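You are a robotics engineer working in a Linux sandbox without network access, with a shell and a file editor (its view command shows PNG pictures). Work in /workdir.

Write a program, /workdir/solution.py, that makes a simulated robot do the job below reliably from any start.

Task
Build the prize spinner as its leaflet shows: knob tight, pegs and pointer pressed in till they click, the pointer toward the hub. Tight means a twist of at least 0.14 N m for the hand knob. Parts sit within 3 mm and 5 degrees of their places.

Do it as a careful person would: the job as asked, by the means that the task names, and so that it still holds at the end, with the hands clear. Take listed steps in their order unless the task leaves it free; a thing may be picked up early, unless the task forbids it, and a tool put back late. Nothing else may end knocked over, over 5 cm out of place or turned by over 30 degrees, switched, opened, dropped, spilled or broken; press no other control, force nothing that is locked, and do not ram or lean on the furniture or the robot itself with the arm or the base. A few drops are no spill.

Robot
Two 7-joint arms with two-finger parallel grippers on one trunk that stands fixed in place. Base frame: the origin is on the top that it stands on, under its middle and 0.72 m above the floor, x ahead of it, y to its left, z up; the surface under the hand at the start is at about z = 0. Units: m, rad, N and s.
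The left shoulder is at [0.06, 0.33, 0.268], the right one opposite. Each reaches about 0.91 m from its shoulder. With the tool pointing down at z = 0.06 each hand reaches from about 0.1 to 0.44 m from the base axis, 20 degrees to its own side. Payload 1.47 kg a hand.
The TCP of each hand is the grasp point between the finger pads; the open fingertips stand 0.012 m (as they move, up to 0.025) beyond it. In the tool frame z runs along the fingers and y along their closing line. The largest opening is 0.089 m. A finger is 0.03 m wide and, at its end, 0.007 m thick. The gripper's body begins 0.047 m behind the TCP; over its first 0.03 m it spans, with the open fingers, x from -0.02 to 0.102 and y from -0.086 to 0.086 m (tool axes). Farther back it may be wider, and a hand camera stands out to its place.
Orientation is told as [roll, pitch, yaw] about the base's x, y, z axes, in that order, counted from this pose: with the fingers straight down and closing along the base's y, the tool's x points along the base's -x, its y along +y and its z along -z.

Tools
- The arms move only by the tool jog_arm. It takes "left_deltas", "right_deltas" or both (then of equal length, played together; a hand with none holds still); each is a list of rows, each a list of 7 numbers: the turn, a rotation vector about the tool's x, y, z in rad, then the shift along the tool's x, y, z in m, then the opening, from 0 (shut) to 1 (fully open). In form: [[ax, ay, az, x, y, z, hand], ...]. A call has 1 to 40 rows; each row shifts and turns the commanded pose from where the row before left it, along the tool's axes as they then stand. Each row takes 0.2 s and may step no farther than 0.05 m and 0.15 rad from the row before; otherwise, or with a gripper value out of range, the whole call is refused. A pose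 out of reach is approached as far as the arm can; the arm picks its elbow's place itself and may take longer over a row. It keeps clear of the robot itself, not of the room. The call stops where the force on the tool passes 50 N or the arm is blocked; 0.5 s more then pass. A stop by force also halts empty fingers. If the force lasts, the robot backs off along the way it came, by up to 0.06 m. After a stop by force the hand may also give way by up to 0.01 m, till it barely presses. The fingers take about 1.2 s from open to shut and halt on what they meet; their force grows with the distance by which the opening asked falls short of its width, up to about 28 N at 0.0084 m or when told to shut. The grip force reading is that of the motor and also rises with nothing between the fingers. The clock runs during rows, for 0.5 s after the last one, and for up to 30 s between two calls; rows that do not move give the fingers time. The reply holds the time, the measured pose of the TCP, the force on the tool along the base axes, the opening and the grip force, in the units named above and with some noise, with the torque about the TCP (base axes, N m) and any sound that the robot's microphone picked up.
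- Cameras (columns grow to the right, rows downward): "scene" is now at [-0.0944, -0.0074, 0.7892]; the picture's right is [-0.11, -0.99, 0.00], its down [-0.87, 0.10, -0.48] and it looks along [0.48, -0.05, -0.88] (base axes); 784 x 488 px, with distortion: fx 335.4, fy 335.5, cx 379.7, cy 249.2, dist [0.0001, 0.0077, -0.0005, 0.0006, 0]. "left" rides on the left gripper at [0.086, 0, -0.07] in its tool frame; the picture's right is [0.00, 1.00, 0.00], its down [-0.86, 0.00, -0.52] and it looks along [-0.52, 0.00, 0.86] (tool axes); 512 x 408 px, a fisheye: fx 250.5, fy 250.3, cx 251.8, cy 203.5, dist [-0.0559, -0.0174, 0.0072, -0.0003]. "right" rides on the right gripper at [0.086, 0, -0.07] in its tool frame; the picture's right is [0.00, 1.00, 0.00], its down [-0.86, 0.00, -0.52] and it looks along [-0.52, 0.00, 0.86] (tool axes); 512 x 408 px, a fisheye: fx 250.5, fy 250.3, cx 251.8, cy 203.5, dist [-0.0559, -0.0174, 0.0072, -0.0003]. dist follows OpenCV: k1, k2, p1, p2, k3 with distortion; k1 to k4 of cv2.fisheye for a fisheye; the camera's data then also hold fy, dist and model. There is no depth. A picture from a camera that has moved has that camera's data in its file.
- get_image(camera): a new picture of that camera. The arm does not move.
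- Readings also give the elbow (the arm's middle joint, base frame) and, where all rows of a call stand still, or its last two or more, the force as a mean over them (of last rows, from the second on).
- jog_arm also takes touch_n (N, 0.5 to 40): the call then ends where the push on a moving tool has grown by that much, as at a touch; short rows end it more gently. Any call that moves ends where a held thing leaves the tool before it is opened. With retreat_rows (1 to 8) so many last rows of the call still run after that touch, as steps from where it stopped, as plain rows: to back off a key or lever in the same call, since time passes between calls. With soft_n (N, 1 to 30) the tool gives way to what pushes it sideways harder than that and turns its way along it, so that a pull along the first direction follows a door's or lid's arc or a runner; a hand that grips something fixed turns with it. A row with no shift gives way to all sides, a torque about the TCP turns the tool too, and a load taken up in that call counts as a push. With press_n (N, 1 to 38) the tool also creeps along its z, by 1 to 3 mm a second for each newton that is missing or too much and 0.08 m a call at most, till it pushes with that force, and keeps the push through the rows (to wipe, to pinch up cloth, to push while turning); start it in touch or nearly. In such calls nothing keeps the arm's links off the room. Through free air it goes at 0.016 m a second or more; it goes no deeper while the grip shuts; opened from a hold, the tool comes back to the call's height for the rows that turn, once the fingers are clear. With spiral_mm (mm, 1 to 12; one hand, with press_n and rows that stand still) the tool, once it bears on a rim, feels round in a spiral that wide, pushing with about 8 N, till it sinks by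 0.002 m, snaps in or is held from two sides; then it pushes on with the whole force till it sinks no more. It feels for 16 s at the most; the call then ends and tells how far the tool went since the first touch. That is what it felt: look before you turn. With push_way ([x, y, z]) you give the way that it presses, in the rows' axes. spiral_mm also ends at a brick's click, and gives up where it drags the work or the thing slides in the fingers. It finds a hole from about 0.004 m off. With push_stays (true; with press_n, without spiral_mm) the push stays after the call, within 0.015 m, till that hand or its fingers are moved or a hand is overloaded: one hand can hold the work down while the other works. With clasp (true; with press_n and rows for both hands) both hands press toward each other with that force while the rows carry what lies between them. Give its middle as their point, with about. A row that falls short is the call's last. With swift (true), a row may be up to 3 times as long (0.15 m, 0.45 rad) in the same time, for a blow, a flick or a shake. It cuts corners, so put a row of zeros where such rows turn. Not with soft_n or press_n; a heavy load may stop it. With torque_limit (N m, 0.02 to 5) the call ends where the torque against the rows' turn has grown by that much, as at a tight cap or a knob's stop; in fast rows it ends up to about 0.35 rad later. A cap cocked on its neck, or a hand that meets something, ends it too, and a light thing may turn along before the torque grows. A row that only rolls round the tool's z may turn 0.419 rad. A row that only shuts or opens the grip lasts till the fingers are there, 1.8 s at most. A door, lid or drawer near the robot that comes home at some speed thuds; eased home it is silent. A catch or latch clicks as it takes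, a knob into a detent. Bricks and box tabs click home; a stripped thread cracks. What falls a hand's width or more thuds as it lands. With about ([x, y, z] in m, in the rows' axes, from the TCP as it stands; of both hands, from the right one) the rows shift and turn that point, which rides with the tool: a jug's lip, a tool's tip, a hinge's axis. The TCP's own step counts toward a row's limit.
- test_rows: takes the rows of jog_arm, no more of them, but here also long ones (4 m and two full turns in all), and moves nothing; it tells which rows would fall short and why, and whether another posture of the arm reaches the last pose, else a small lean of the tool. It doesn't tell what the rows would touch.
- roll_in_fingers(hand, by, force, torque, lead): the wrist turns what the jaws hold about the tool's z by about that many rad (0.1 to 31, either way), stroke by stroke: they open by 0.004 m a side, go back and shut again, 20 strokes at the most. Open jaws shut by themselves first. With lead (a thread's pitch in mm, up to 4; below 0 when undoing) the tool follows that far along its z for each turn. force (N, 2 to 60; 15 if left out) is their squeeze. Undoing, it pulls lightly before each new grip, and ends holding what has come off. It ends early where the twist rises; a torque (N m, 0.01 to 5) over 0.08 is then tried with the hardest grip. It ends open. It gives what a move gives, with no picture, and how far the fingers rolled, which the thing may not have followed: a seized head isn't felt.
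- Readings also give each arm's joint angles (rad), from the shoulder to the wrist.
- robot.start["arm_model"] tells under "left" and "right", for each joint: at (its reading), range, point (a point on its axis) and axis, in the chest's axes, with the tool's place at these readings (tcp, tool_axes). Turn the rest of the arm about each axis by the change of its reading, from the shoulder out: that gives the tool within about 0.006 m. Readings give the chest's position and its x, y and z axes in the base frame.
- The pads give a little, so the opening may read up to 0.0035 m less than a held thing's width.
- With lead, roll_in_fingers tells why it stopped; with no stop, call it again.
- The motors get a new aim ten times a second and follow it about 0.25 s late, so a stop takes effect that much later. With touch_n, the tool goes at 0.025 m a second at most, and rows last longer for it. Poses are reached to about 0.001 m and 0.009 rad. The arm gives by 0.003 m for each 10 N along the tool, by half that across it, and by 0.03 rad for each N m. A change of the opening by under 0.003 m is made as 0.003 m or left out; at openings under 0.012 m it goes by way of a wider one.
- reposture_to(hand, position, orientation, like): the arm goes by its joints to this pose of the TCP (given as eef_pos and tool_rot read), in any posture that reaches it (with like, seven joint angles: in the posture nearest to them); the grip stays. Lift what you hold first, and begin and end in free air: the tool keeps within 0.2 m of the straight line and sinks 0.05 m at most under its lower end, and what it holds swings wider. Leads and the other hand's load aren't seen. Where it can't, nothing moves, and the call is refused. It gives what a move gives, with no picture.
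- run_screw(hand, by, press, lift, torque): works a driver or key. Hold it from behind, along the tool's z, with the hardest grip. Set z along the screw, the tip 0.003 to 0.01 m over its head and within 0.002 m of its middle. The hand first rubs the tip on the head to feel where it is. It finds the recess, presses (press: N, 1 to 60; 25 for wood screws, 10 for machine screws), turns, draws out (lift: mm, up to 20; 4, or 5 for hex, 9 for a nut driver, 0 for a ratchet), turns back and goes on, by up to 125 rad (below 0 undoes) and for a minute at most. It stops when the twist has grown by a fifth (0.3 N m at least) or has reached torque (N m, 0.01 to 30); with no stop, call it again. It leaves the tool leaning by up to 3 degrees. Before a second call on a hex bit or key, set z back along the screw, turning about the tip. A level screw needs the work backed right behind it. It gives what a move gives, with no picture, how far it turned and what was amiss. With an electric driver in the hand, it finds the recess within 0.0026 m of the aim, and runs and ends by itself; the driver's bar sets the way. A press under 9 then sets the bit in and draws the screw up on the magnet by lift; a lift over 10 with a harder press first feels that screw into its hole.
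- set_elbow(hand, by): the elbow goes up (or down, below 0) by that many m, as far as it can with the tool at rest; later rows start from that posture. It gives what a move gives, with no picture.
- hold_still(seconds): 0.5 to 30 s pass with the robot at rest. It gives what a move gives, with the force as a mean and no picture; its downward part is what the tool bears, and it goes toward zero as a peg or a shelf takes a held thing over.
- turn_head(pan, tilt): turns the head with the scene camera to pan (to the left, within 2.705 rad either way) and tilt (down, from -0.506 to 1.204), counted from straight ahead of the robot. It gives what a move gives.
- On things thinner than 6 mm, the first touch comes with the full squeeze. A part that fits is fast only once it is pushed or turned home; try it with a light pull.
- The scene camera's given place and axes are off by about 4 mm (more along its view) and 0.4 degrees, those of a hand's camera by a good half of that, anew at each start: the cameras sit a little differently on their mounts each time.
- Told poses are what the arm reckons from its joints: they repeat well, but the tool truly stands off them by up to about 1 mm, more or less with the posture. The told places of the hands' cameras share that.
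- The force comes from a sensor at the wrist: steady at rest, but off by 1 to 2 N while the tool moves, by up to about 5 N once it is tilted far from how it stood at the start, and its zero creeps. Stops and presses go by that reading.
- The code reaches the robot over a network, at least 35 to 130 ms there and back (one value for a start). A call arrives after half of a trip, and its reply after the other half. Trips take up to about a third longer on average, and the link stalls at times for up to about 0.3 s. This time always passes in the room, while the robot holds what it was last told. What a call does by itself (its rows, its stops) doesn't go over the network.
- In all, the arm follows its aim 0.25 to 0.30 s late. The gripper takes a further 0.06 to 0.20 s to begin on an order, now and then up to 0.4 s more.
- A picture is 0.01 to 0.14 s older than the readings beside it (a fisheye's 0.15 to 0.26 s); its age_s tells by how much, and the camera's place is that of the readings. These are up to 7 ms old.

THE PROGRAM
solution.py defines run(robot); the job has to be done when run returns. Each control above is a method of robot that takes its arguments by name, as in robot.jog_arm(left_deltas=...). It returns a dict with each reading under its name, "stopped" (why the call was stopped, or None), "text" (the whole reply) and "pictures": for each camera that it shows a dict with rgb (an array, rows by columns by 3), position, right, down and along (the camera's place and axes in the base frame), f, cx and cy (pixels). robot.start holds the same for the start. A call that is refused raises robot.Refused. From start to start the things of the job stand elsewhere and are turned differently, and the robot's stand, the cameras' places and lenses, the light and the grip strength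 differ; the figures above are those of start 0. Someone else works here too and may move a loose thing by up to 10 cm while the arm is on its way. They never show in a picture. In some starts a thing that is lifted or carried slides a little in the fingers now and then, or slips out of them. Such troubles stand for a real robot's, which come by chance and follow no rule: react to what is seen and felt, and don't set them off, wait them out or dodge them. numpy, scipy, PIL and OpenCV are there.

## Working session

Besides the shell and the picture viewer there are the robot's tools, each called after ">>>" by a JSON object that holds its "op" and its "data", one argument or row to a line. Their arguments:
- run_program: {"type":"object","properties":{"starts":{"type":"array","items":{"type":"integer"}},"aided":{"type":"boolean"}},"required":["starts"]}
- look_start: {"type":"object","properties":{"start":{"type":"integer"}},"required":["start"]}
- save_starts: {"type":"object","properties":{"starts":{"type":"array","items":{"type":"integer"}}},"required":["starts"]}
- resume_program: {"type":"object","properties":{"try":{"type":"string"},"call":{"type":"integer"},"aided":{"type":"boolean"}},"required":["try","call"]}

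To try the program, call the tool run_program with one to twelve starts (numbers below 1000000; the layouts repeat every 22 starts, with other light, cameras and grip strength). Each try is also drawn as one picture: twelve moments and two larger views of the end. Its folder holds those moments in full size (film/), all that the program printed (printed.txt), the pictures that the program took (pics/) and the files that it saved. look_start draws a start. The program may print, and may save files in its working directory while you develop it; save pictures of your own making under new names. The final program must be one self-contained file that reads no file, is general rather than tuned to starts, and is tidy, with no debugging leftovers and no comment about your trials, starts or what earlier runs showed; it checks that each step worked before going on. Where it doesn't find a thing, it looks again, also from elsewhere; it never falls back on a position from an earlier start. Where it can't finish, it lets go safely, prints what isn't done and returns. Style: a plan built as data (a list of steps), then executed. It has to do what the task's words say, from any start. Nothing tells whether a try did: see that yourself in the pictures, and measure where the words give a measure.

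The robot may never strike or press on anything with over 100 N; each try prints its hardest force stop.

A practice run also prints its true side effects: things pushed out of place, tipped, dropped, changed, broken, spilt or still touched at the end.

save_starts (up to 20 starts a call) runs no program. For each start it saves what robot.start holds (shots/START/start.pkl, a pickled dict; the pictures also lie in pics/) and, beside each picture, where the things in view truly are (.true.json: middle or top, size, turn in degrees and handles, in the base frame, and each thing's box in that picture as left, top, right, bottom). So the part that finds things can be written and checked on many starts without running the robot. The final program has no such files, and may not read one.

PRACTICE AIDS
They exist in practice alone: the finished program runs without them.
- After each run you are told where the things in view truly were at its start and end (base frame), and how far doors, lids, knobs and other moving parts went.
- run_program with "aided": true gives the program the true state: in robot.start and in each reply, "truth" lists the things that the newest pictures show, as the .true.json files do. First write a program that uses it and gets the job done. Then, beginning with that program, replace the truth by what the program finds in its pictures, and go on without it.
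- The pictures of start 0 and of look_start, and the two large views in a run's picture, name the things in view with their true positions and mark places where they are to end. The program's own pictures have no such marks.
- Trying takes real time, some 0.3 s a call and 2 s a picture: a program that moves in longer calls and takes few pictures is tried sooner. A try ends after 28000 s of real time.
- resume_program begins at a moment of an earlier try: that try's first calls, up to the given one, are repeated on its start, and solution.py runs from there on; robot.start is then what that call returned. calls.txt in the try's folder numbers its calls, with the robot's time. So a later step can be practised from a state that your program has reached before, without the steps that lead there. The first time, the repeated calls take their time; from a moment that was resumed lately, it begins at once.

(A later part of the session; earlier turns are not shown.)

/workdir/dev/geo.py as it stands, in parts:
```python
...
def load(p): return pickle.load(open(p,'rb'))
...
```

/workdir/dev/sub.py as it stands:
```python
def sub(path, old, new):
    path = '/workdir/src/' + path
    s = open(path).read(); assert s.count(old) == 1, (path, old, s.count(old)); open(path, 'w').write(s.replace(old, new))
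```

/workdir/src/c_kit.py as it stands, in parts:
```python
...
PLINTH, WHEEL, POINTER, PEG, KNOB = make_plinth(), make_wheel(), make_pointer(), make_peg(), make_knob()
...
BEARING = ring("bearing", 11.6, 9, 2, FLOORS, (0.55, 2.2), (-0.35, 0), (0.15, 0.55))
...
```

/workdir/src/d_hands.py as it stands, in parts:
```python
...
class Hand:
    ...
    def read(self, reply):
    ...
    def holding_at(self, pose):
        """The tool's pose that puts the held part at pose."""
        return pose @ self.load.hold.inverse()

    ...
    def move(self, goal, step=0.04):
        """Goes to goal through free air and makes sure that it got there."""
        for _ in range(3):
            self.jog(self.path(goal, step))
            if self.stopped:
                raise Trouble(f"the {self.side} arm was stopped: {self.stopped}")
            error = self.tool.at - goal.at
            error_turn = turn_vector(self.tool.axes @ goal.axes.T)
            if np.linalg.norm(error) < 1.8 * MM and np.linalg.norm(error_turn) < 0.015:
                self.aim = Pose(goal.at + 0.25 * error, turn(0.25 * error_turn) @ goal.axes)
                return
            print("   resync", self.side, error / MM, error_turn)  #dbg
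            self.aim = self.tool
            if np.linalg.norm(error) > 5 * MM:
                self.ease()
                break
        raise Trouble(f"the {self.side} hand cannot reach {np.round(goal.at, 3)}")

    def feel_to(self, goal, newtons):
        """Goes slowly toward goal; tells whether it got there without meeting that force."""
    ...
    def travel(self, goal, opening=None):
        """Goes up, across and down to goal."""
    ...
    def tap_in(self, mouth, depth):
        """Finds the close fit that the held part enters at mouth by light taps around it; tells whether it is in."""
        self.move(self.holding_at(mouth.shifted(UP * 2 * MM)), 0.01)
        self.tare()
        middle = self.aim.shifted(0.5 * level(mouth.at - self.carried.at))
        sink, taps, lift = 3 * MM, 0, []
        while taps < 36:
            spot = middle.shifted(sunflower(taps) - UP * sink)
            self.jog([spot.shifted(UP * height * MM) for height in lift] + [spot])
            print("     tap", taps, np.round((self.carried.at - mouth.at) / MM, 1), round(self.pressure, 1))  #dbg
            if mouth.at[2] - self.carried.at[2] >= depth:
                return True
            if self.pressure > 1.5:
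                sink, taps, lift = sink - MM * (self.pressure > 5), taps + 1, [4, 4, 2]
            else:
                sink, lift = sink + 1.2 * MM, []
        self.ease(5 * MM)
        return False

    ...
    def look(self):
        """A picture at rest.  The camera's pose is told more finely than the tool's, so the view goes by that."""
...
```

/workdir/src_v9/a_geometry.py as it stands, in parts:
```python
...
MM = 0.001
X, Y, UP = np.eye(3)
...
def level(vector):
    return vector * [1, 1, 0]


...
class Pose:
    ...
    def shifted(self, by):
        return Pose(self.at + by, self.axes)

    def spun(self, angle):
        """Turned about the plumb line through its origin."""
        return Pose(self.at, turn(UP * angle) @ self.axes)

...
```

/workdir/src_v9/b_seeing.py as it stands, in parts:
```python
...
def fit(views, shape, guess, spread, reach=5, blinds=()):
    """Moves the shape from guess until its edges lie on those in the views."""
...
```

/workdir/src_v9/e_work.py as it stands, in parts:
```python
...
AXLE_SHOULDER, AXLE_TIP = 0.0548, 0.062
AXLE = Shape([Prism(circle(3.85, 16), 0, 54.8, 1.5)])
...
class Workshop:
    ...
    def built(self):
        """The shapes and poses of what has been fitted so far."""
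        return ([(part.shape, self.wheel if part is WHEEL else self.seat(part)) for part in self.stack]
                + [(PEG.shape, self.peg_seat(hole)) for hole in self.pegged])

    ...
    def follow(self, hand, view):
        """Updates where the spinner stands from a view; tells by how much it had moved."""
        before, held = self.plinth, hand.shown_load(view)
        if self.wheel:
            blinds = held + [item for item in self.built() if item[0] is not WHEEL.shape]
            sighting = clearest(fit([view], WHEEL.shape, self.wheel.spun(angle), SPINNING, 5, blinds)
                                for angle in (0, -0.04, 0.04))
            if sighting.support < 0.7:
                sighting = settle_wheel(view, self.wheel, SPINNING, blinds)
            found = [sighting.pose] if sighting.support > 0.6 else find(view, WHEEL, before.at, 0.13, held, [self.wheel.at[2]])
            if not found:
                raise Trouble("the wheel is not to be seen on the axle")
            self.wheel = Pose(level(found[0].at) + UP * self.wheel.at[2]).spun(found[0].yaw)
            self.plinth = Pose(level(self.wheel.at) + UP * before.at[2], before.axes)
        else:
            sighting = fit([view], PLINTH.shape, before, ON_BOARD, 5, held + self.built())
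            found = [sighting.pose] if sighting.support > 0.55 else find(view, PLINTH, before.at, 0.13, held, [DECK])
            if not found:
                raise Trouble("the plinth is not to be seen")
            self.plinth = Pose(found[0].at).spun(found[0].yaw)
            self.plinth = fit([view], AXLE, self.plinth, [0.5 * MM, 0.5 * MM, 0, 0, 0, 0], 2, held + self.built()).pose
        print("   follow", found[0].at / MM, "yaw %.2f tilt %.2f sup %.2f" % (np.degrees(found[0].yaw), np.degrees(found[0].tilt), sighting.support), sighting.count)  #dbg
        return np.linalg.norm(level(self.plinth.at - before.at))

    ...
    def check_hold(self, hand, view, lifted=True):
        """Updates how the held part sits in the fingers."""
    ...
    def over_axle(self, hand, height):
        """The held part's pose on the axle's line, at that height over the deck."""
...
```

>>> {"op": "run_program", "data": {
  "starts": [0,1,4,5,6,9,10],
  "aided": true
}}

```text
start 0: the program ran to its end; ended at 220 s after 155 calls; force stops 0; side effects: none; picture: runs/068_start0/film.png
truly, at the start (base frame, m): spinner plinth middle [0.304, -0.084, 0.055], turned -91.0 degrees; axle collar middle [0.233, 0.322, 0.019], turned -91.0 degrees; thrust bearing middle [0.232, 0.247, 0.017], turned -91.0 degrees; thick washer middle [0.366, -0.402, 0.022], turned -91.0 degrees; painted wheel middle [0.405, 0.268, 0.026], turned -91.0 degrees; wheel peg middle [0.222, -0.228, 0.029], turned -1.0 degrees; wheel peg middle [0.222, -0.286, 0.029], turned -1.0 degrees; wheel peg middle [0.221, -0.344, 0.029], turned -1.0 degrees; wheel peg middle [0.221, -0.402, 0.029], turned -1.0 degrees; wheel peg middle [0.282, -0.228, 0.029], turned -1.0 degrees; wheel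 peg middle [0.282, -0.286, 0.029], turned -1.0 degrees; wheel peg middle [0.281, -0.344, 0.029], turned -1.0 degrees; wheel peg middle [0.281, -0.402, 0.029], turned -1.0 degrees; hand knob middle [0.367, -0.324, 0.023], turned -1.0 degrees; wheel pointer middle [0.366, -0.244, 0.046], turned -91.0 degrees; spinner board middle [0.344, -0.034, 0.013], turned -91.0 degrees
truly, at the end (base frame, m): spinner plinth middle [0.304, -0.084, 0.055], turned -91.0 degrees; thick washer middle [0.366, -0.402, 0.022], turned -91.0 degrees; painted wheel middle [0.279, -0.084, 0.072], turned -52.0 degrees; wheel peg middle [0.222, -0.228, 0.029], turned -1.0 degrees; wheel peg middle [0.222, -0.286, 0.029], turned -1.0 degrees; wheel peg middle [0.221, -0.344, 0.029], turned -1.0 degrees; wheel peg middle [0.221, -0.402, 0.029], turned -1.0 degrees; wheel peg middle [0.282, -0.228, 0.029], turned -1.0 degrees; wheel peg middle [0.282, -0.286, 0.029], turned -1.0 degrees; wheel peg middle [0.281, -0.344, 0.029], turned -1.0 degrees; wheel peg middle [0.281, -0.402, 0.029], turned -1.0 degrees; hand knob middle [0.367, -0.324, 0.023], turned -1.0 degrees; wheel pointer middle [0.366, -0.244, 0.046], turned -91.0 degrees; spinner board middle [0.344, -0.034, 0.013], turned -91.0 degrees; leaflet middle [0.626, -0.291, 0.133], turned -92.0 degrees; leaflet middle [0.632, 0.17, 0.133], turned -90.0 degrees

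start 1: the program ran to its end; ended at 174 s after 123 calls; force stops 0; side effects: none; picture: runs/068_start1/film.png
truly, at the start (base frame, m): spinner plinth middle [0.296, -0.073, 0.055], turned -91.0 degrees; axle collar middle [0.229, 0.334, 0.019], turned -91.0 degrees; thrust bearing middle [0.227, 0.259, 0.017], turned -91.0 degrees; thick washer middle [0.354, -0.392, 0.022], turned -91.0 degrees; painted wheel middle [0.401, 0.278, 0.026], turned -91.0 degrees; wheel peg middle [0.213, -0.216, 0.029], turned -1.0 degrees; wheel peg middle [0.211, -0.274, 0.029], turned -1.0 degrees; wheel peg middle [0.21, -0.332, 0.029], turned -1.0 degrees; wheel peg middle [0.209, -0.39, 0.029], turned -1.0 degrees; wheel peg middle [0.273, -0.217, 0.029], turned -1.0 degrees; wheel peg middle [0.271, -0.275, 0.029], turned -1.0 degrees; wheel peg middle [0.27, -0.333, 0.029], turned -1.0 degrees; wheel peg middle [0.269, -0.391, 0.029], turned -1.0 degrees; hand knob middle [0.356, -0.314, 0.023], turned -1.0 degrees; wheel pointer middle [0.356, -0.234, 0.046], turned -91.0 degrees; spinner board middle [0.337, -0.024, 0.013], turned -91.0 degrees
truly, at the end (base frame, m): spinner plinth middle [0.295, -0.072, 0.055], turned -91.0 degrees; thick washer middle [0.354, -0.392, 0.022], turned -91.0 degrees; painted wheel middle [0.27, -0.072, 0.072], turned -61.0 degrees; wheel peg middle [0.213, -0.216, 0.029], turned -1.0 degrees; wheel peg middle [0.211, -0.274, 0.029], turned -1.0 degrees; wheel peg middle [0.21, -0.332, 0.029], turned -1.0 degrees; wheel peg middle [0.209, -0.39, 0.029], turned -1.0 degrees; wheel peg middle [0.273, -0.217, 0.029], turned -1.0 degrees; wheel peg middle [0.271, -0.275, 0.029], turned -1.0 degrees; wheel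 peg middle [0.27, -0.333, 0.029], turned -1.0 degrees; wheel peg middle [0.269, -0.391, 0.029], turned -1.0 degrees; hand knob middle [0.356, -0.314, 0.023], turned -1.0 degrees; wheel pointer middle [0.356, -0.234, 0.046], turned -91.0 degrees; spinner board middle [0.337, -0.024, 0.013], turned -91.0 degrees; leaflet middle [0.626, -0.294, 0.133], turned -90.0 degrees; leaflet middle [0.632, 0.17, 0.133], turned -90.0 degrees

start 4: the program ran to its end; ended at 171 s after 118 calls; force stops 0; side effects: none; picture: runs/068_start4/film.png
truly, at the start (base frame, m): spinner plinth middle [0.322, -0.085, 0.055], turned -90.0 degrees; axle collar middle [0.246, 0.32, 0.019], turned -90.0 degrees; thrust bearing middle [0.246, 0.245, 0.017], turned -90.0 degrees; thick washer middle [0.388, -0.403, 0.022], turned -90.0 degrees; painted wheel middle [0.419, 0.268, 0.026], turned -90.0 degrees; wheel peg middle [0.242, -0.23, 0.029], turned 0.0 degrees; wheel peg middle [0.243, -0.288, 0.029], turned 0.0 degrees; wheel peg middle [0.243, -0.346, 0.029], turned 0.0 degrees; wheel peg middle [0.243, -0.404, 0.029], turned 0.0 degrees; wheel peg middle [0.302, -0.23, 0.029], turned 0.0 degrees; wheel peg middle [0.303, -0.288, 0.029], turned 0.0 degrees; wheel peg middle [0.303, -0.346, 0.029], turned 0.0 degrees; wheel peg middle [0.303, -0.404, 0.029], turned 0.0 degrees; hand knob middle [0.388, -0.325, 0.023], turned 0.0 degrees; wheel pointer middle [0.386, -0.245, 0.046], turned -90.0 degrees; spinner board middle [0.362, -0.035, 0.013], turned -90.0 degrees
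truly, at the end (base frame, m): spinner plinth middle [0.322, -0.085, 0.055], turned -90.0 degrees; thick washer middle [0.388, -0.403, 0.022], turned -90.0 degrees; painted wheel middle [0.297, -0.085, 0.072], turned -61.0 degrees; wheel peg middle [0.242, -0.23, 0.029], turned 0.0 degrees; wheel peg middle [0.243, -0.288, 0.029], turned 0.0 degrees; wheel peg middle [0.243, -0.346, 0.029], turned 0.0 degrees; wheel peg middle [0.243, -0.404, 0.029], turned 0.0 degrees; wheel peg middle [0.302, -0.23, 0.029], turned 0.0 degrees; wheel peg middle [0.303, -0.288, 0.029], turned 0.0 degrees; wheel peg middle [0.303, -0.346, 0.029], turned 0.0 degrees; wheel peg middle [0.303, -0.404, 0.029], turned 0.0 degrees; hand knob middle [0.388, -0.325, 0.023], turned 0.0 degrees; wheel pointer middle [0.386, -0.245, 0.046], turned -90.0 degrees; spinner board middle [0.362, -0.035, 0.013], turned -90.0 degrees; leaflet middle [0.632, -0.27, 0.133], turned -90.0 degrees; leaflet middle [0.632, 0.17, 0.133], turned -90.0 degrees

start 5: the program ran to its end; ended at 176 s after 122 calls; force stops 0; side effects: none; picture: runs/068_start5/film.png
truly, at the start (base frame, m): spinner plinth middle [0.302, -0.073, 0.055], turned -88.0 degrees; axle collar middle [0.21, 0.328, 0.019], turned -88.0 degrees; thrust bearing middle [0.213, 0.253, 0.017], turned -88.0 degrees; thick washer middle [0.38, -0.388, 0.022], turned -88.0 degrees; painted wheel middle [0.385, 0.283, 0.026], turned -88.0 degrees; wheel peg middle [0.228, -0.222, 0.029], turned 2.0 degrees; wheel peg middle [0.231, -0.28, 0.029], turned 2.0 degrees; wheel peg middle [0.233, -0.338, 0.029], turned 2.0 degrees; wheel peg middle [0.236, -0.396, 0.029], turned 2.0 degrees; wheel peg middle [0.288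, -0.219, 0.029], turned 2.0 degrees; wheel peg middle [0.291, -0.277, 0.029], turned 2.0 degrees; wheel peg middle [0.293, -0.335, 0.029], turned 2.0 degrees; wheel peg middle [0.296, -0.393, 0.029], turned 2.0 degrees; hand knob middle [0.377, -0.31, 0.023], turned 2.0 degrees; wheel pointer middle [0.372, -0.231, 0.046], turned -88.0 degrees; spinner board middle [0.34, -0.022, 0.013], turned -88.0 degrees
truly, at the end (base frame, m): spinner plinth middle [0.302, -0.073, 0.055], turned -88.0 degrees; thick washer middle [0.38, -0.388, 0.022], turned -88.0 degrees; painted wheel middle [0.277, -0.075, 0.072], turned -52.0 degrees; wheel peg middle [0.228, -0.222, 0.029], turned 2.0 degrees; wheel peg middle [0.231, -0.28, 0.029], turned 2.0 degrees; wheel peg middle [0.233, -0.338, 0.029], turned 2.0 degrees; wheel peg middle [0.236, -0.396, 0.029], turned 2.0 degrees; wheel peg middle [0.288, -0.219, 0.029], turned 2.0 degrees; wheel peg middle [0.291, -0.277, 0.029], turned 2.0 degrees; wheel peg middle [0.293, -0.335, 0.029], turned 2.0 degrees; wheel peg middle [0.296, -0.393, 0.029], turned 2.0 degrees; hand knob middle [0.377, -0.31, 0.023], turned 2.0 degrees; wheel pointer middle [0.372, -0.231, 0.046], turned -88.0 degrees; spinner board middle [0.34, -0.022, 0.013], turned -88.0 degrees; leaflet middle [0.632, -0.22, 0.133], turned -90.0 degrees

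start 6: the program ran to its end; ended at 212 s after 149 calls; force stops 0; side effects: none; picture: runs/068_start6/film.png
truly, at the start (base frame, m): spinner plinth middle [0.318, -0.094, 0.055], turned -90.0 degrees; axle collar middle [0.24, 0.31, 0.019], turned -90.0 degrees; thrust bearing middle [0.241, 0.235, 0.017], turned -90.0 degrees; thick washer middle [0.384, -0.412, 0.022], turned -90.0 degrees; painted wheel middle [0.414, 0.259, 0.026], turned -90.0 degrees; wheel peg middle [0.238, -0.24, 0.029], turned 0.0 degrees; wheel peg middle [0.239, -0.298, 0.029], turned 0.0 degrees; wheel peg middle [0.239, -0.356, 0.029], turned 0.0 degrees; wheel peg middle [0.239, -0.414, 0.029], turned 0.0 degrees; wheel peg middle [0.298, -0.24, 0.029], turned 0.0 degrees; wheel peg middle [0.299, -0.298, 0.029], turned 0.0 degrees; wheel peg middle [0.299, -0.356, 0.029], turned 0.0 degrees; wheel peg middle [0.299, -0.414, 0.029], turned 0.0 degrees; hand knob middle [0.384, -0.334, 0.023], turned 0.0 degrees; wheel pointer middle [0.382, -0.254, 0.046], turned -90.0 degrees; spinner board middle [0.357, -0.044, 0.013], turned -90.0 degrees
truly, at the end (base frame, m): spinner plinth middle [0.318, -0.095, 0.055], turned -90.0 degrees; thick washer middle [0.384, -0.412, 0.022], turned -90.0 degrees; painted wheel middle [0.293, -0.095, 0.072], turned -51.0 degrees; wheel peg middle [0.238, -0.24, 0.029], turned 0.0 degrees; wheel peg middle [0.239, -0.298, 0.029], turned 0.0 degrees; wheel peg middle [0.239, -0.356, 0.029], turned 0.0 degrees; wheel peg middle [0.239, -0.414, 0.029], turned 0.0 degrees; wheel peg middle [0.298, -0.24, 0.029], turned 0.0 degrees; wheel peg middle [0.299, -0.298, 0.029], turned 0.0 degrees; wheel peg middle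 [0.299, -0.356, 0.029], turned 0.0 degrees; wheel peg middle [0.299, -0.414, 0.029], turned 0.0 degrees; hand knob middle [0.384, -0.334, 0.023], turned 0.0 degrees; wheel pointer middle [0.382, -0.254, 0.046], turned -90.0 degrees; spinner board middle [0.357, -0.044, 0.013], turned -90.0 degrees; leaflet middle [0.632, -0.27, 0.133], turned -90.0 degrees; leaflet middle [0.632, 0.17, 0.133], turned -90.0 degrees

start 9: the program ran to its end; ended at 251 s after 171 calls; force stops 0; side effects: none; picture: runs/068_start9/film.png
truly, at the start (base frame, m): spinner plinth middle [0.314, -0.082, 0.055], turned -90.0 degrees; axle collar middle [0.237, 0.323, 0.019], turned -90.0 degrees; thrust bearing middle [0.237, 0.248, 0.017], turned -90.0 degrees; thick washer middle [0.381, -0.4, 0.022], turned -90.0 degrees; painted wheel middle [0.41, 0.272, 0.026], turned -90.0 degrees; wheel peg middle [0.235, -0.227, 0.029], turned 0.0 degrees; wheel peg middle [0.236, -0.285, 0.029], turned 0.0 degrees; wheel peg middle [0.236, -0.343, 0.029], turned 0.0 degrees; wheel peg middle [0.236, -0.401, 0.029], turned 0.0 degrees; wheel peg middle [0.295, -0.227, 0.029], turned 0.0 degrees; wheel peg middle [0.296, -0.285, 0.029], turned 0.0 degrees; wheel peg middle [0.296, -0.343, 0.029], turned 0.0 degrees; wheel peg middle [0.296, -0.401, 0.029], turned 0.0 degrees; hand knob middle [0.381, -0.322, 0.023], turned 0.0 degrees; wheel pointer middle [0.379, -0.242, 0.046], turned -90.0 degrees; spinner board middle [0.354, -0.032, 0.013], turned -90.0 degrees
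truly, at the end (base frame, m): spinner plinth middle [0.314, -0.082, 0.055], turned -90.0 degrees; axle collar middle [0.29, -0.082, 0.043], turned -104.0 degrees; thrust bearing middle [0.289, -0.083, 0.055], turned -86.0 degrees; thick washer middle [0.381, -0.4, 0.022], turned -90.0 degrees; painted wheel middle [0.287, 0.003, 0.069], turned -88.0 degrees; wheel peg middle [0.235, -0.227, 0.029], turned 0.0 degrees; wheel peg middle [0.236, -0.285, 0.029], turned 0.0 degrees; wheel peg middle [0.236, -0.343, 0.029], turned 0.0 degrees; wheel peg middle [0.236, -0.401, 0.029], turned 0.0 degrees; wheel peg middle [0.295, -0.227, 0.029], turned 0.0 degrees; wheel peg middle [0.296, -0.285, 0.029], turned 0.0 degrees; wheel peg middle [0.296, -0.343, 0.029], turned 0.0 degrees; wheel peg middle [0.296, -0.401, 0.029], turned 0.0 degrees; hand knob middle [0.381, -0.322, 0.023], turned 0.0 degrees; wheel pointer middle [0.379, -0.242, 0.046], turned -90.0 degrees; spinner board middle [0.354, -0.032, 0.013], turned -90.0 degrees

start 10: the program ran to its end; ended at 176 s after 123 calls; force stops 0; side effects: none; picture: runs/068_start10/film.png
truly, at the start (base frame, m): spinner plinth middle [0.317, -0.091, 0.055], turned -91.0 degrees; axle collar middle [0.25, 0.315, 0.019], turned -91.0 degrees; thrust bearing middle [0.248, 0.24, 0.017], turned -91.0 degrees; thick washer middle [0.375, -0.41, 0.022], turned -91.0 degrees; painted wheel middle [0.421, 0.26, 0.026], turned -91.0 degrees; wheel peg middle [0.234, -0.235, 0.029], turned -1.0 degrees; wheel peg middle [0.233, -0.293, 0.029], turned -1.0 degrees; wheel peg middle [0.231, -0.351, 0.029], turned -1.0 degrees; wheel peg middle [0.23, -0.409, 0.029], turned -1.0 degrees; wheel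 peg middle [0.294, -0.236, 0.029], turned -1.0 degrees; wheel peg middle [0.293, -0.294, 0.029], turned -1.0 degrees; wheel peg middle [0.291, -0.352, 0.029], turned -1.0 degrees; wheel peg middle [0.29, -0.41, 0.029], turned -1.0 degrees; hand knob middle [0.377, -0.332, 0.023], turned -1.0 degrees; wheel pointer middle [0.377, -0.252, 0.046], turned -91.0 degrees; spinner board middle [0.358, -0.042, 0.013], turned -91.0 degrees
truly, at the end (base frame, m): spinner plinth middle [0.317, -0.091, 0.055], turned -91.0 degrees; thick washer middle [0.375, -0.41, 0.022], turned -91.0 degrees; painted wheel middle [0.291, -0.091, 0.072], turned -51.0 degrees; wheel peg middle [0.234, -0.235, 0.029], turned -1.0 degrees; wheel peg middle [0.233, -0.293, 0.029], turned -1.0 degrees; wheel peg middle [0.231, -0.351, 0.029], turned -1.0 degrees; wheel peg middle [0.23, -0.409, 0.029], turned -1.0 degrees; wheel peg middle [0.294, -0.236, 0.029], turned -1.0 degrees; wheel peg middle [0.293, -0.294, 0.029], turned -1.0 degrees; wheel peg middle [0.291, -0.352, 0.029], turned -1.0 degrees; wheel peg middle [0.29, -0.41, 0.029], turned -1.0 degrees; hand knob middle [0.377, -0.332, 0.023], turned -1.0 degrees; wheel pointer middle [0.377, -0.252, 0.046], turned -91.0 degrees; spinner board middle [0.358, -0.042, 0.013], turned -91.0 degrees; leaflet middle [0.632, -0.27, 0.133], turned -90.0 degrees; leaflet middle [0.632, 0.17, 0.133], turned -90.0 degrees
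```

```bash
cd /workdir; for s in 0 6 9; do d=runs/068_start$s; echo "## $d"; sed -n '/^DROP/,$p' $d/printed.txt | grep -v "T look" | grep -v '^$' | grep -v "  tap " | cut -c1-190 | head -42; done
```

```text
## runs/068_start0
DROP [1] 3 4 [('plinth', [304, -84, 55], 0), ('bearing', [279, -84, 55], 180), ('wheel', [278, -29, 78], 35)]
put the wheel on the axle: the wheel slipped out of the fingers
   follow [278.9951 -83.1234  36.4666] yaw -0.62 tilt 0.31 sup 0.60 162
    found wheel [(277.8, -36.8, 67.3, 0.96, 35)]
    found wheel [(278.4, -37.2, 67.3, 0.96, 35)]
   grasp: 36 free 0
   wheel [278.2516 -37.2023  67.4032] 35.290630303320995 0.9694337248802185
   grasp: 36 free 0
  gripped 0.0331 [0.5962 0.4999 0.341 ]
   centred by -0.25212012482326435
   hold wheel [ 0.3487 -0.006   0.0005] [-0.0985  0.0199 -1.9718] sup 0.90 183 tw 0.35
   follow [280.7538 -84.6491  35.0766] yaw -0.55 tilt 0.05 sup 0.98 46
   hold wheel [0.015  0.0056 0.    ] [0.0223 0.0118 0.0015] sup 0.87 183 tw 0.02
  lowered to [-0.2965 -0.5827 23.6236] [ 0.3 -0.1 -1.7]
   follow [278.7443 -84.1249  59.4692] yaw -142.05 tilt 0.06 sup 0.94 215
  seated wheel [-0.0185 -0.0026  0.0053] 0.9455186128616333
## runs/068_start6
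DROP [1] 1 4 [('plinth', [318, -95, 55], 0), ('bearing', [293, -95, 55], 0), ('wheel', [294, 23, 44], 11)]
put the wheel on the axle: the wheel slipped out of the fingers
   follow [292.4134 -95.0162  35.263 ] yaw 0.42 tilt 0.19 sup 0.82 162
    found wheel [(293.0, 20.8, 31.1, 0.98, 11)]
    found wheel [(293.4, 20.6, 30.9, 0.96, 11)]
   grasp: 36 free 0
   wheel [293.3734  20.5481  31.3223] 11.23723796966834 0.9485883116722107
   grasp: 36 free 0
  gripped 0.0331 [0.871  0.6018 0.0813]
   centred by -0.7223586061095577
   hold wheel [-1.0595 -0.0914  0.0002] [ 0.183  -0.0593  3.9536] sup 0.86 182 tw -1.06
   follow [293.497  -95.9009  34.0725] yaw 0.38 tilt 0.13 sup 0.96 49
   hold wheel [ 0.05   -0.0238 -0.    ] [-0.1102  0.2063  0.1573] sup 0.85 182 tw 0.07
  lowered to [-0.0614 -0.0089 24.9872] [ 0.4  1.4 -1.7]
   follow [292.8152 -95.3115  58.3981] yaw -141.40 tilt 0.14 sup 0.94 215
  seated wheel [-0.3644 -0.0598  0.7169] 0.9348832964897156
## runs/068_start9
DROP [1] 2 4 [('plinth', [314, -82, 55], 0), ('bearing', [289, -83, 55], 0), ('wheel', [292, 6, 68], 28)]
put the wheel on the axle: the wheel slipped out of the fingers
   follow [288.7255 -82.4447  35.2964] yaw 0.73 tilt 0.17 sup 0.76 162
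    found wheel [(290.5, 0.6, 55.9, 0.96, 28)]
    found wheel [(291.1, 0.1, 56.2, 0.94, 28)]
   grasp: 36 free 0
   wheel [291.1579   0.2485  55.8699] 27.759263590050153 0.9557397365570068
   grasp: 36 free 0
  gripped 0.0333 [-1.1552 -0.5471  0.2538]
   centred by 0.9099261375501988
   hold wheel [-0.0444  0.0447 -0.    ] [0.1519 0.2506 1.8641] sup 0.95 181 tw 0.00
   follow [291.3947 -82.5557  34.3638] yaw 0.66 tilt 0.05 sup 0.98 47
   hold wheel [-0.0047  0.0327  0.    ] [0.0768 0.0103 0.0272] sup 0.94 181 tw 0.00
put the wheel on the axle: the wheel did not slide onto the axle
   follow [290.4524 -80.5737  34.394 ] yaw 1.84 tilt 0.02 sup 0.90 19
   follow [291.4791 -83.4283  34.0597] yaw 0.72 tilt 0.04 sup 0.98 47
   hold wheel [0.0296 0.0173 0.0003] [-0.0226 -0.0488 -0.0148] sup 0.94 181 tw 0.02
put the wheel on the axle: the wheel did not slide onto the axle
   put back [-0.464  -0.577   0.7306] stopped in row 6 (left hand): the force on the tool changed by as much as was asked; the commanded pose now lies on the row's line, as far along as the 
   follow [289.9134 -82.9754  33.8815] yaw 0.88 tilt 0.19 sup 0.67 162
    found wheel [(289.6, -1.7, 56.6, 0.98, 28)]
    found wheel [(289.9, -1.8, 56.5, 0.92, 28)]
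   grasp: 36 free 0
   wheel [289.772   -1.706   56.0421] 28.0798680198385 0.9380772709846497
   grasp: 36 free 0
  gripped 0.0335 [-0.2613  0.914   0.1778]
   centred by -0.7286173957374853
   hold wheel [-0.6302  0.0808 -0.0006] [-0.1611  0.0349  0.3487] sup 0.83 183 tw -0.63
   resync left [0.0387 1.714  0.8872] [0.0011 0.0023 0.0008]
   follow [291.3923 -83.0138  33.8422] yaw 0.74 tilt 0.06 sup 0.96 47
   hold wheel [ 0.0376  0.0869 -0.0003] [ 0.0302 -0.0754  0.7143] sup 0.84 181 tw 0.03
put the wheel on the axle: the wheel did not slide onto the axle
   follow [289.4393 -81.4448  33.9081] yaw 1.20 tilt 0.01 sup 0.81 19
   put back [ 0.126  -0.9614  0.0953] stopped in row 6 (left hand): the force on the tool changed by as much as was asked; the commanded pose now lies on the row's line, as far along as the 
Not done: put the wheel on the axle; set up the right camera; put the washer on the axle; screw the knob tight; press in peg 1; turn the wheel on after peg 1; press in peg 2; turn the wheel 
```

```bash
cd /workdir; for d in runs/06[23]_*; do awk -v d=${d#runs/} '/^== put the collar/{f=1} /^== set up the right/{f=0} /^== put the/{s=substr($4,1,1); out=out " |" s} f&&/follow/{gsub(/[\[\]]/," "); out=out sprintf(" %.1f,%.1f(%s/%s)",$2,$3,$(NF-1),$NF)} f&&/ tap /{t=$2} f&&/lowered to/{out=out " T" t} END{sub(/\|w *$/,"",out); print substr(d,10), out}' $d/printed.txt | sed 's/0\.\([0-9][0-9]\)\//\1\//g' | cut -c1-230; done
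```

```text
200  |c 299.0,-91.5(97/126) T0 298.7,-91.6(92/147) |b 298.8,-91.5(94/113) T0 298.9,-91.5(95/140) |w 300.1,-91.5(1.00/41) T0 298.9,-91.4(97/216) 
201  |c 273.3,-71.2(98/126) T0 273.6,-71.1(95/148) |b 273.5,-71.3(95/104) T0 273.7,-71.0(96/140) |w 273.1,-70.8(98/76) T4 273.8,-71.0(95/245) 
202  |c 297.1,-85.0(1.00/122) T0 296.8,-85.1(97/149) |b 297.1,-85.1(99/109) T0 297.1,-85.2(94/139) |w 298.0,-85.6(96/46) T1 296.9,-85.3(96/215) 
203  |c 277.1,-74.9(98/138) T6 276.9,-74.6(94/145) |b 276.7,-74.8(97/124) T0 T0 276.6,-74.7(94/139) |w 276.4,-75.2(98/81) T0 T0 T0 T0 276.3,-74.7(97/215) 
204  |c 292.8,-95.2(96/125) T1 292.7,-95.3(92/147) |b 292.7,-95.3(94/111) T1 292.9,-95.3(91/140) |w 294.7,-95.9(93/52) T0 293.2,-95.5(93/215) 
205  |c 280.7,-72.5(93/126) T16 280.3,-72.6(90/148) |b 280.5,-72.7(95/107) T0 280.4,-72.8(93/130) |w 281.4,-73.6(1.00/64) T0 280.6,-72.7(96/214) 
206  |c 284.9,-84.7(95/129) T0 285.0,-84.8(95/145) |b 285.0,-84.7(95/113) T0 285.1,-84.8(95/137) |w 286.3,-85.2(1.00/46) T0 285.3,-85.3(97/215) 
207  |c 289.9,-82.1(95/128) T4 289.6,-82.1(93/146) |b 289.8,-82.1(92/117) T4 289.6,-81.9(89/139) |w 290.5,-83.4(94/55) T4 290.1,-81.5(97/215) 
208  |c 291.8,-90.7(98/122) 292.0,-91.0(93/184) 291.4,-91.0(92/135) T0 292.1,-91.0(93/151) |b 291.6,-91.0(96/104) T1 291.7,-91.1(89/130) |w 293.1,-92.3(96/55) T1 292.1,-91.1(96/215) 
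209  |c 283.8,-79.1(99/136) T1 283.9,-78.7(97/145) |b 283.7,-79.0(97/120) T0 283.7,-78.9(96/139) |w 283.5,-78.6(96/79) T1 283.9,-78.8(98/239) 
210  |c 272.3,-74.3(98/129) T0 272.1,-74.5(93/144) |b 272.3,-74.3(97/117) T0 272.6,-74.3(92/138) |w 272.1,-74.2(99/81) T4 272.4,-74.2(97/241) 
211  |c 293.5,-78.3(98/112) T0 293.9,-78.5(95/148) |b 293.6,-78.0(96/105) T0 293.7,-78.4(95/128) |w 294.7,-78.9(97/50) T1 293.8,-78.0(94/215) 
212  |c 288.1,-85.7(96/122) T0 288.3,-85.7(96/148) |b 288.3,-85.9(97/107) T0 288.5,-85.8(96/138) |w 288.3,-85.8(98/85) T1 288.5,-86.1(97/215) 
213  |c 275.4,-86.3(89/126) T0 275.4,-86.3(92/149) |b 275.4,-86.3(90/109) T1 275.5,-86.4(89/142) |w 274.7,-86.8(93/79) T17 276.1,-86.0(92/215) 
214  |c 275.7,-73.9(95/125) T1 T1 T1 275.9,-73.8(93/148) |b 275.6,-73.9(94/107) T0 275.8,-74.2(90/140) |w 276.1,-73.9(93/162) 274.1,-72.4(89/68) T4 276.5,-73.7(96/246) 
215  |c 287.9,-77.9(96/123) T0 288.0,-78.1(94/147) |b 288.0,-78.1(95/108) T3 287.9,-78.1(93/137) |w 288.6,-78.8(1.00/43) T0 288.6,-78.1(94/215) 
216  |c 275.5,-79.2(96/129) T0 275.5,-79.2(95/148) |b 275.5,-79.0(97/116) T0 275.3,-79.3(91/138) |w 275.5,-79.3(99/81) T2 T2 275.2,-79.4(96/241) 
217  |c 283.1,-77.3(96/120) T0 283.4,-77.6(92/145) |b 283.2,-77.5(93/106) T1 283.3,-77.5(91/130) |w 284.0,-78.1(96/61) T1 283.2,-77.2(94/214) 
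218  |c 285.9,-89.9(96/120) T0 286.0,-89.9(94/146) |b 286.1,-89.8(94/168) 285.3,-89.8(95/119) T0 285.4,-89.5(95/143) |w 286.5,-90.6(98/52) T0 285.6,-89.5(97/214) 
219  |c 269.1,-76.0(90/125) T0 269.1,-76.1(92/147) |b 269.4,-76.2(93/105) T1 269.3,-76.0(93/139) |w 270.2,-76.0(1.00/44) T0 268.7,-76.2(95/215) 
220  |c 278.5,-82.7(98/124) T0 278.4,-82.7(93/148) |b 278.5,-82.8(97/103) T4 278.5,-82.8(90/138) |w 278.2,-82.7(92/162) 279.2,-83.0(97/34) T0 278.9,-83.2(95/242) 
221  |c 270.2,-71.8(97/125) T0 270.4,-71.9(96/147) |b 270.3,-72.2(96/104) T0 270.3,-71.9(95/139) |w 271.2,-73.0(1.00/61) T1 270.5,-71.9(97/214) 
222  |c 298.8,-91.8(99/120) T0 299.2,-92.0(94/148) |b 299.0,-91.9(95/103) T0 299.1,-91.7(95/133) |w 299.5,-91.9(1.00/44) T1 299.4,-91.9(96/216) 
223  |c 273.8,-71.3(97/124) T0 273.9,-71.5(94/148) |b 273.8,-71.4(96/107) T0 273.8,-71.7(90/132) |w 273.8,-71.3(98/80) T0 273.9,-71.7(98/246) 
```

```bash
cd /workdir; python3 - <<'E'
exec(open('/workdir/dev/sub.py').read())
sub('e_work.py','''            self.plinth = Pose(found[0].at).spun(found[0].yaw)
            self.plinth = fit([view], AXLE, self.plinth, [0.5 * MM, 0.5 * MM, 0, 0, 0, 0], 2, held + self.built()).pose
''','''            # A view in which the loose wheel hides the plinth tells only whether that has been moved.
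            hidden = BEARING in self.stack and (held or sighting.support < 0.85)
            if not hidden or np.linalg.norm(level(found[0].at - before.at)) > 6 * MM:
                plinth = Pose(found[0].at).spun(found[0].yaw)
                self.plinth = fit([view], AXLE, plinth, [0.5 * MM, 0.5 * MM, 0, 0, 0, 0], 2, held + self.built()).pose
''')
sub('e_work.py','''        for _ in range(3):
            tool = hand.holding_at(self.over_axle(hand, AXLE_TIP + 0.015))
            if hand.load.part is WHEEL:
                hand.travel(tool.shifted(Y * 0.13 + UP * 0.04))
                view, known = hand.look(), self.plinth
                if self.follow(hand, view) < 2.5 * MM:
                    self.plinth = known
                self.check_hold(hand, view)
                hand.travel(hand.holding_at(self.over_axle(hand, AXLE_TIP + 0.015)))
                break
            hand.travel(tool)
            view = hand.look()
            self.check_hold(hand, view)
            if self.follow(hand, view) < 5 * MM:
                break
        hand.move(hand.holding_at(self.over_axle(hand, AXLE_TIP + 2 * MM)), 0.01)
''','''        aside = (Y * 0.13 + UP * 0.04) * (hand.load.part is WHEEL)      # lets the camera see past the wheel
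        for _ in range(3):
            hand.travel(hand.holding_at(self.over_axle(hand, AXLE_TIP + 0.015)).shifted(aside))
            view = hand.look()
            self.check_hold(hand, view)
            if self.follow(hand, view) < 5 * MM:
                break
        hand.travel(hand.holding_at(self.over_axle(hand, AXLE_TIP + 0.015)))
        hand.move(hand.holding_at(self.over_axle(hand, AXLE_TIP + 2 * MM)), 0.01)
''')
sub('d_hands.py','while taps < 36:','while taps < 60:')
E
sh dev/build.sh
```

```text
1985 solution.py
```

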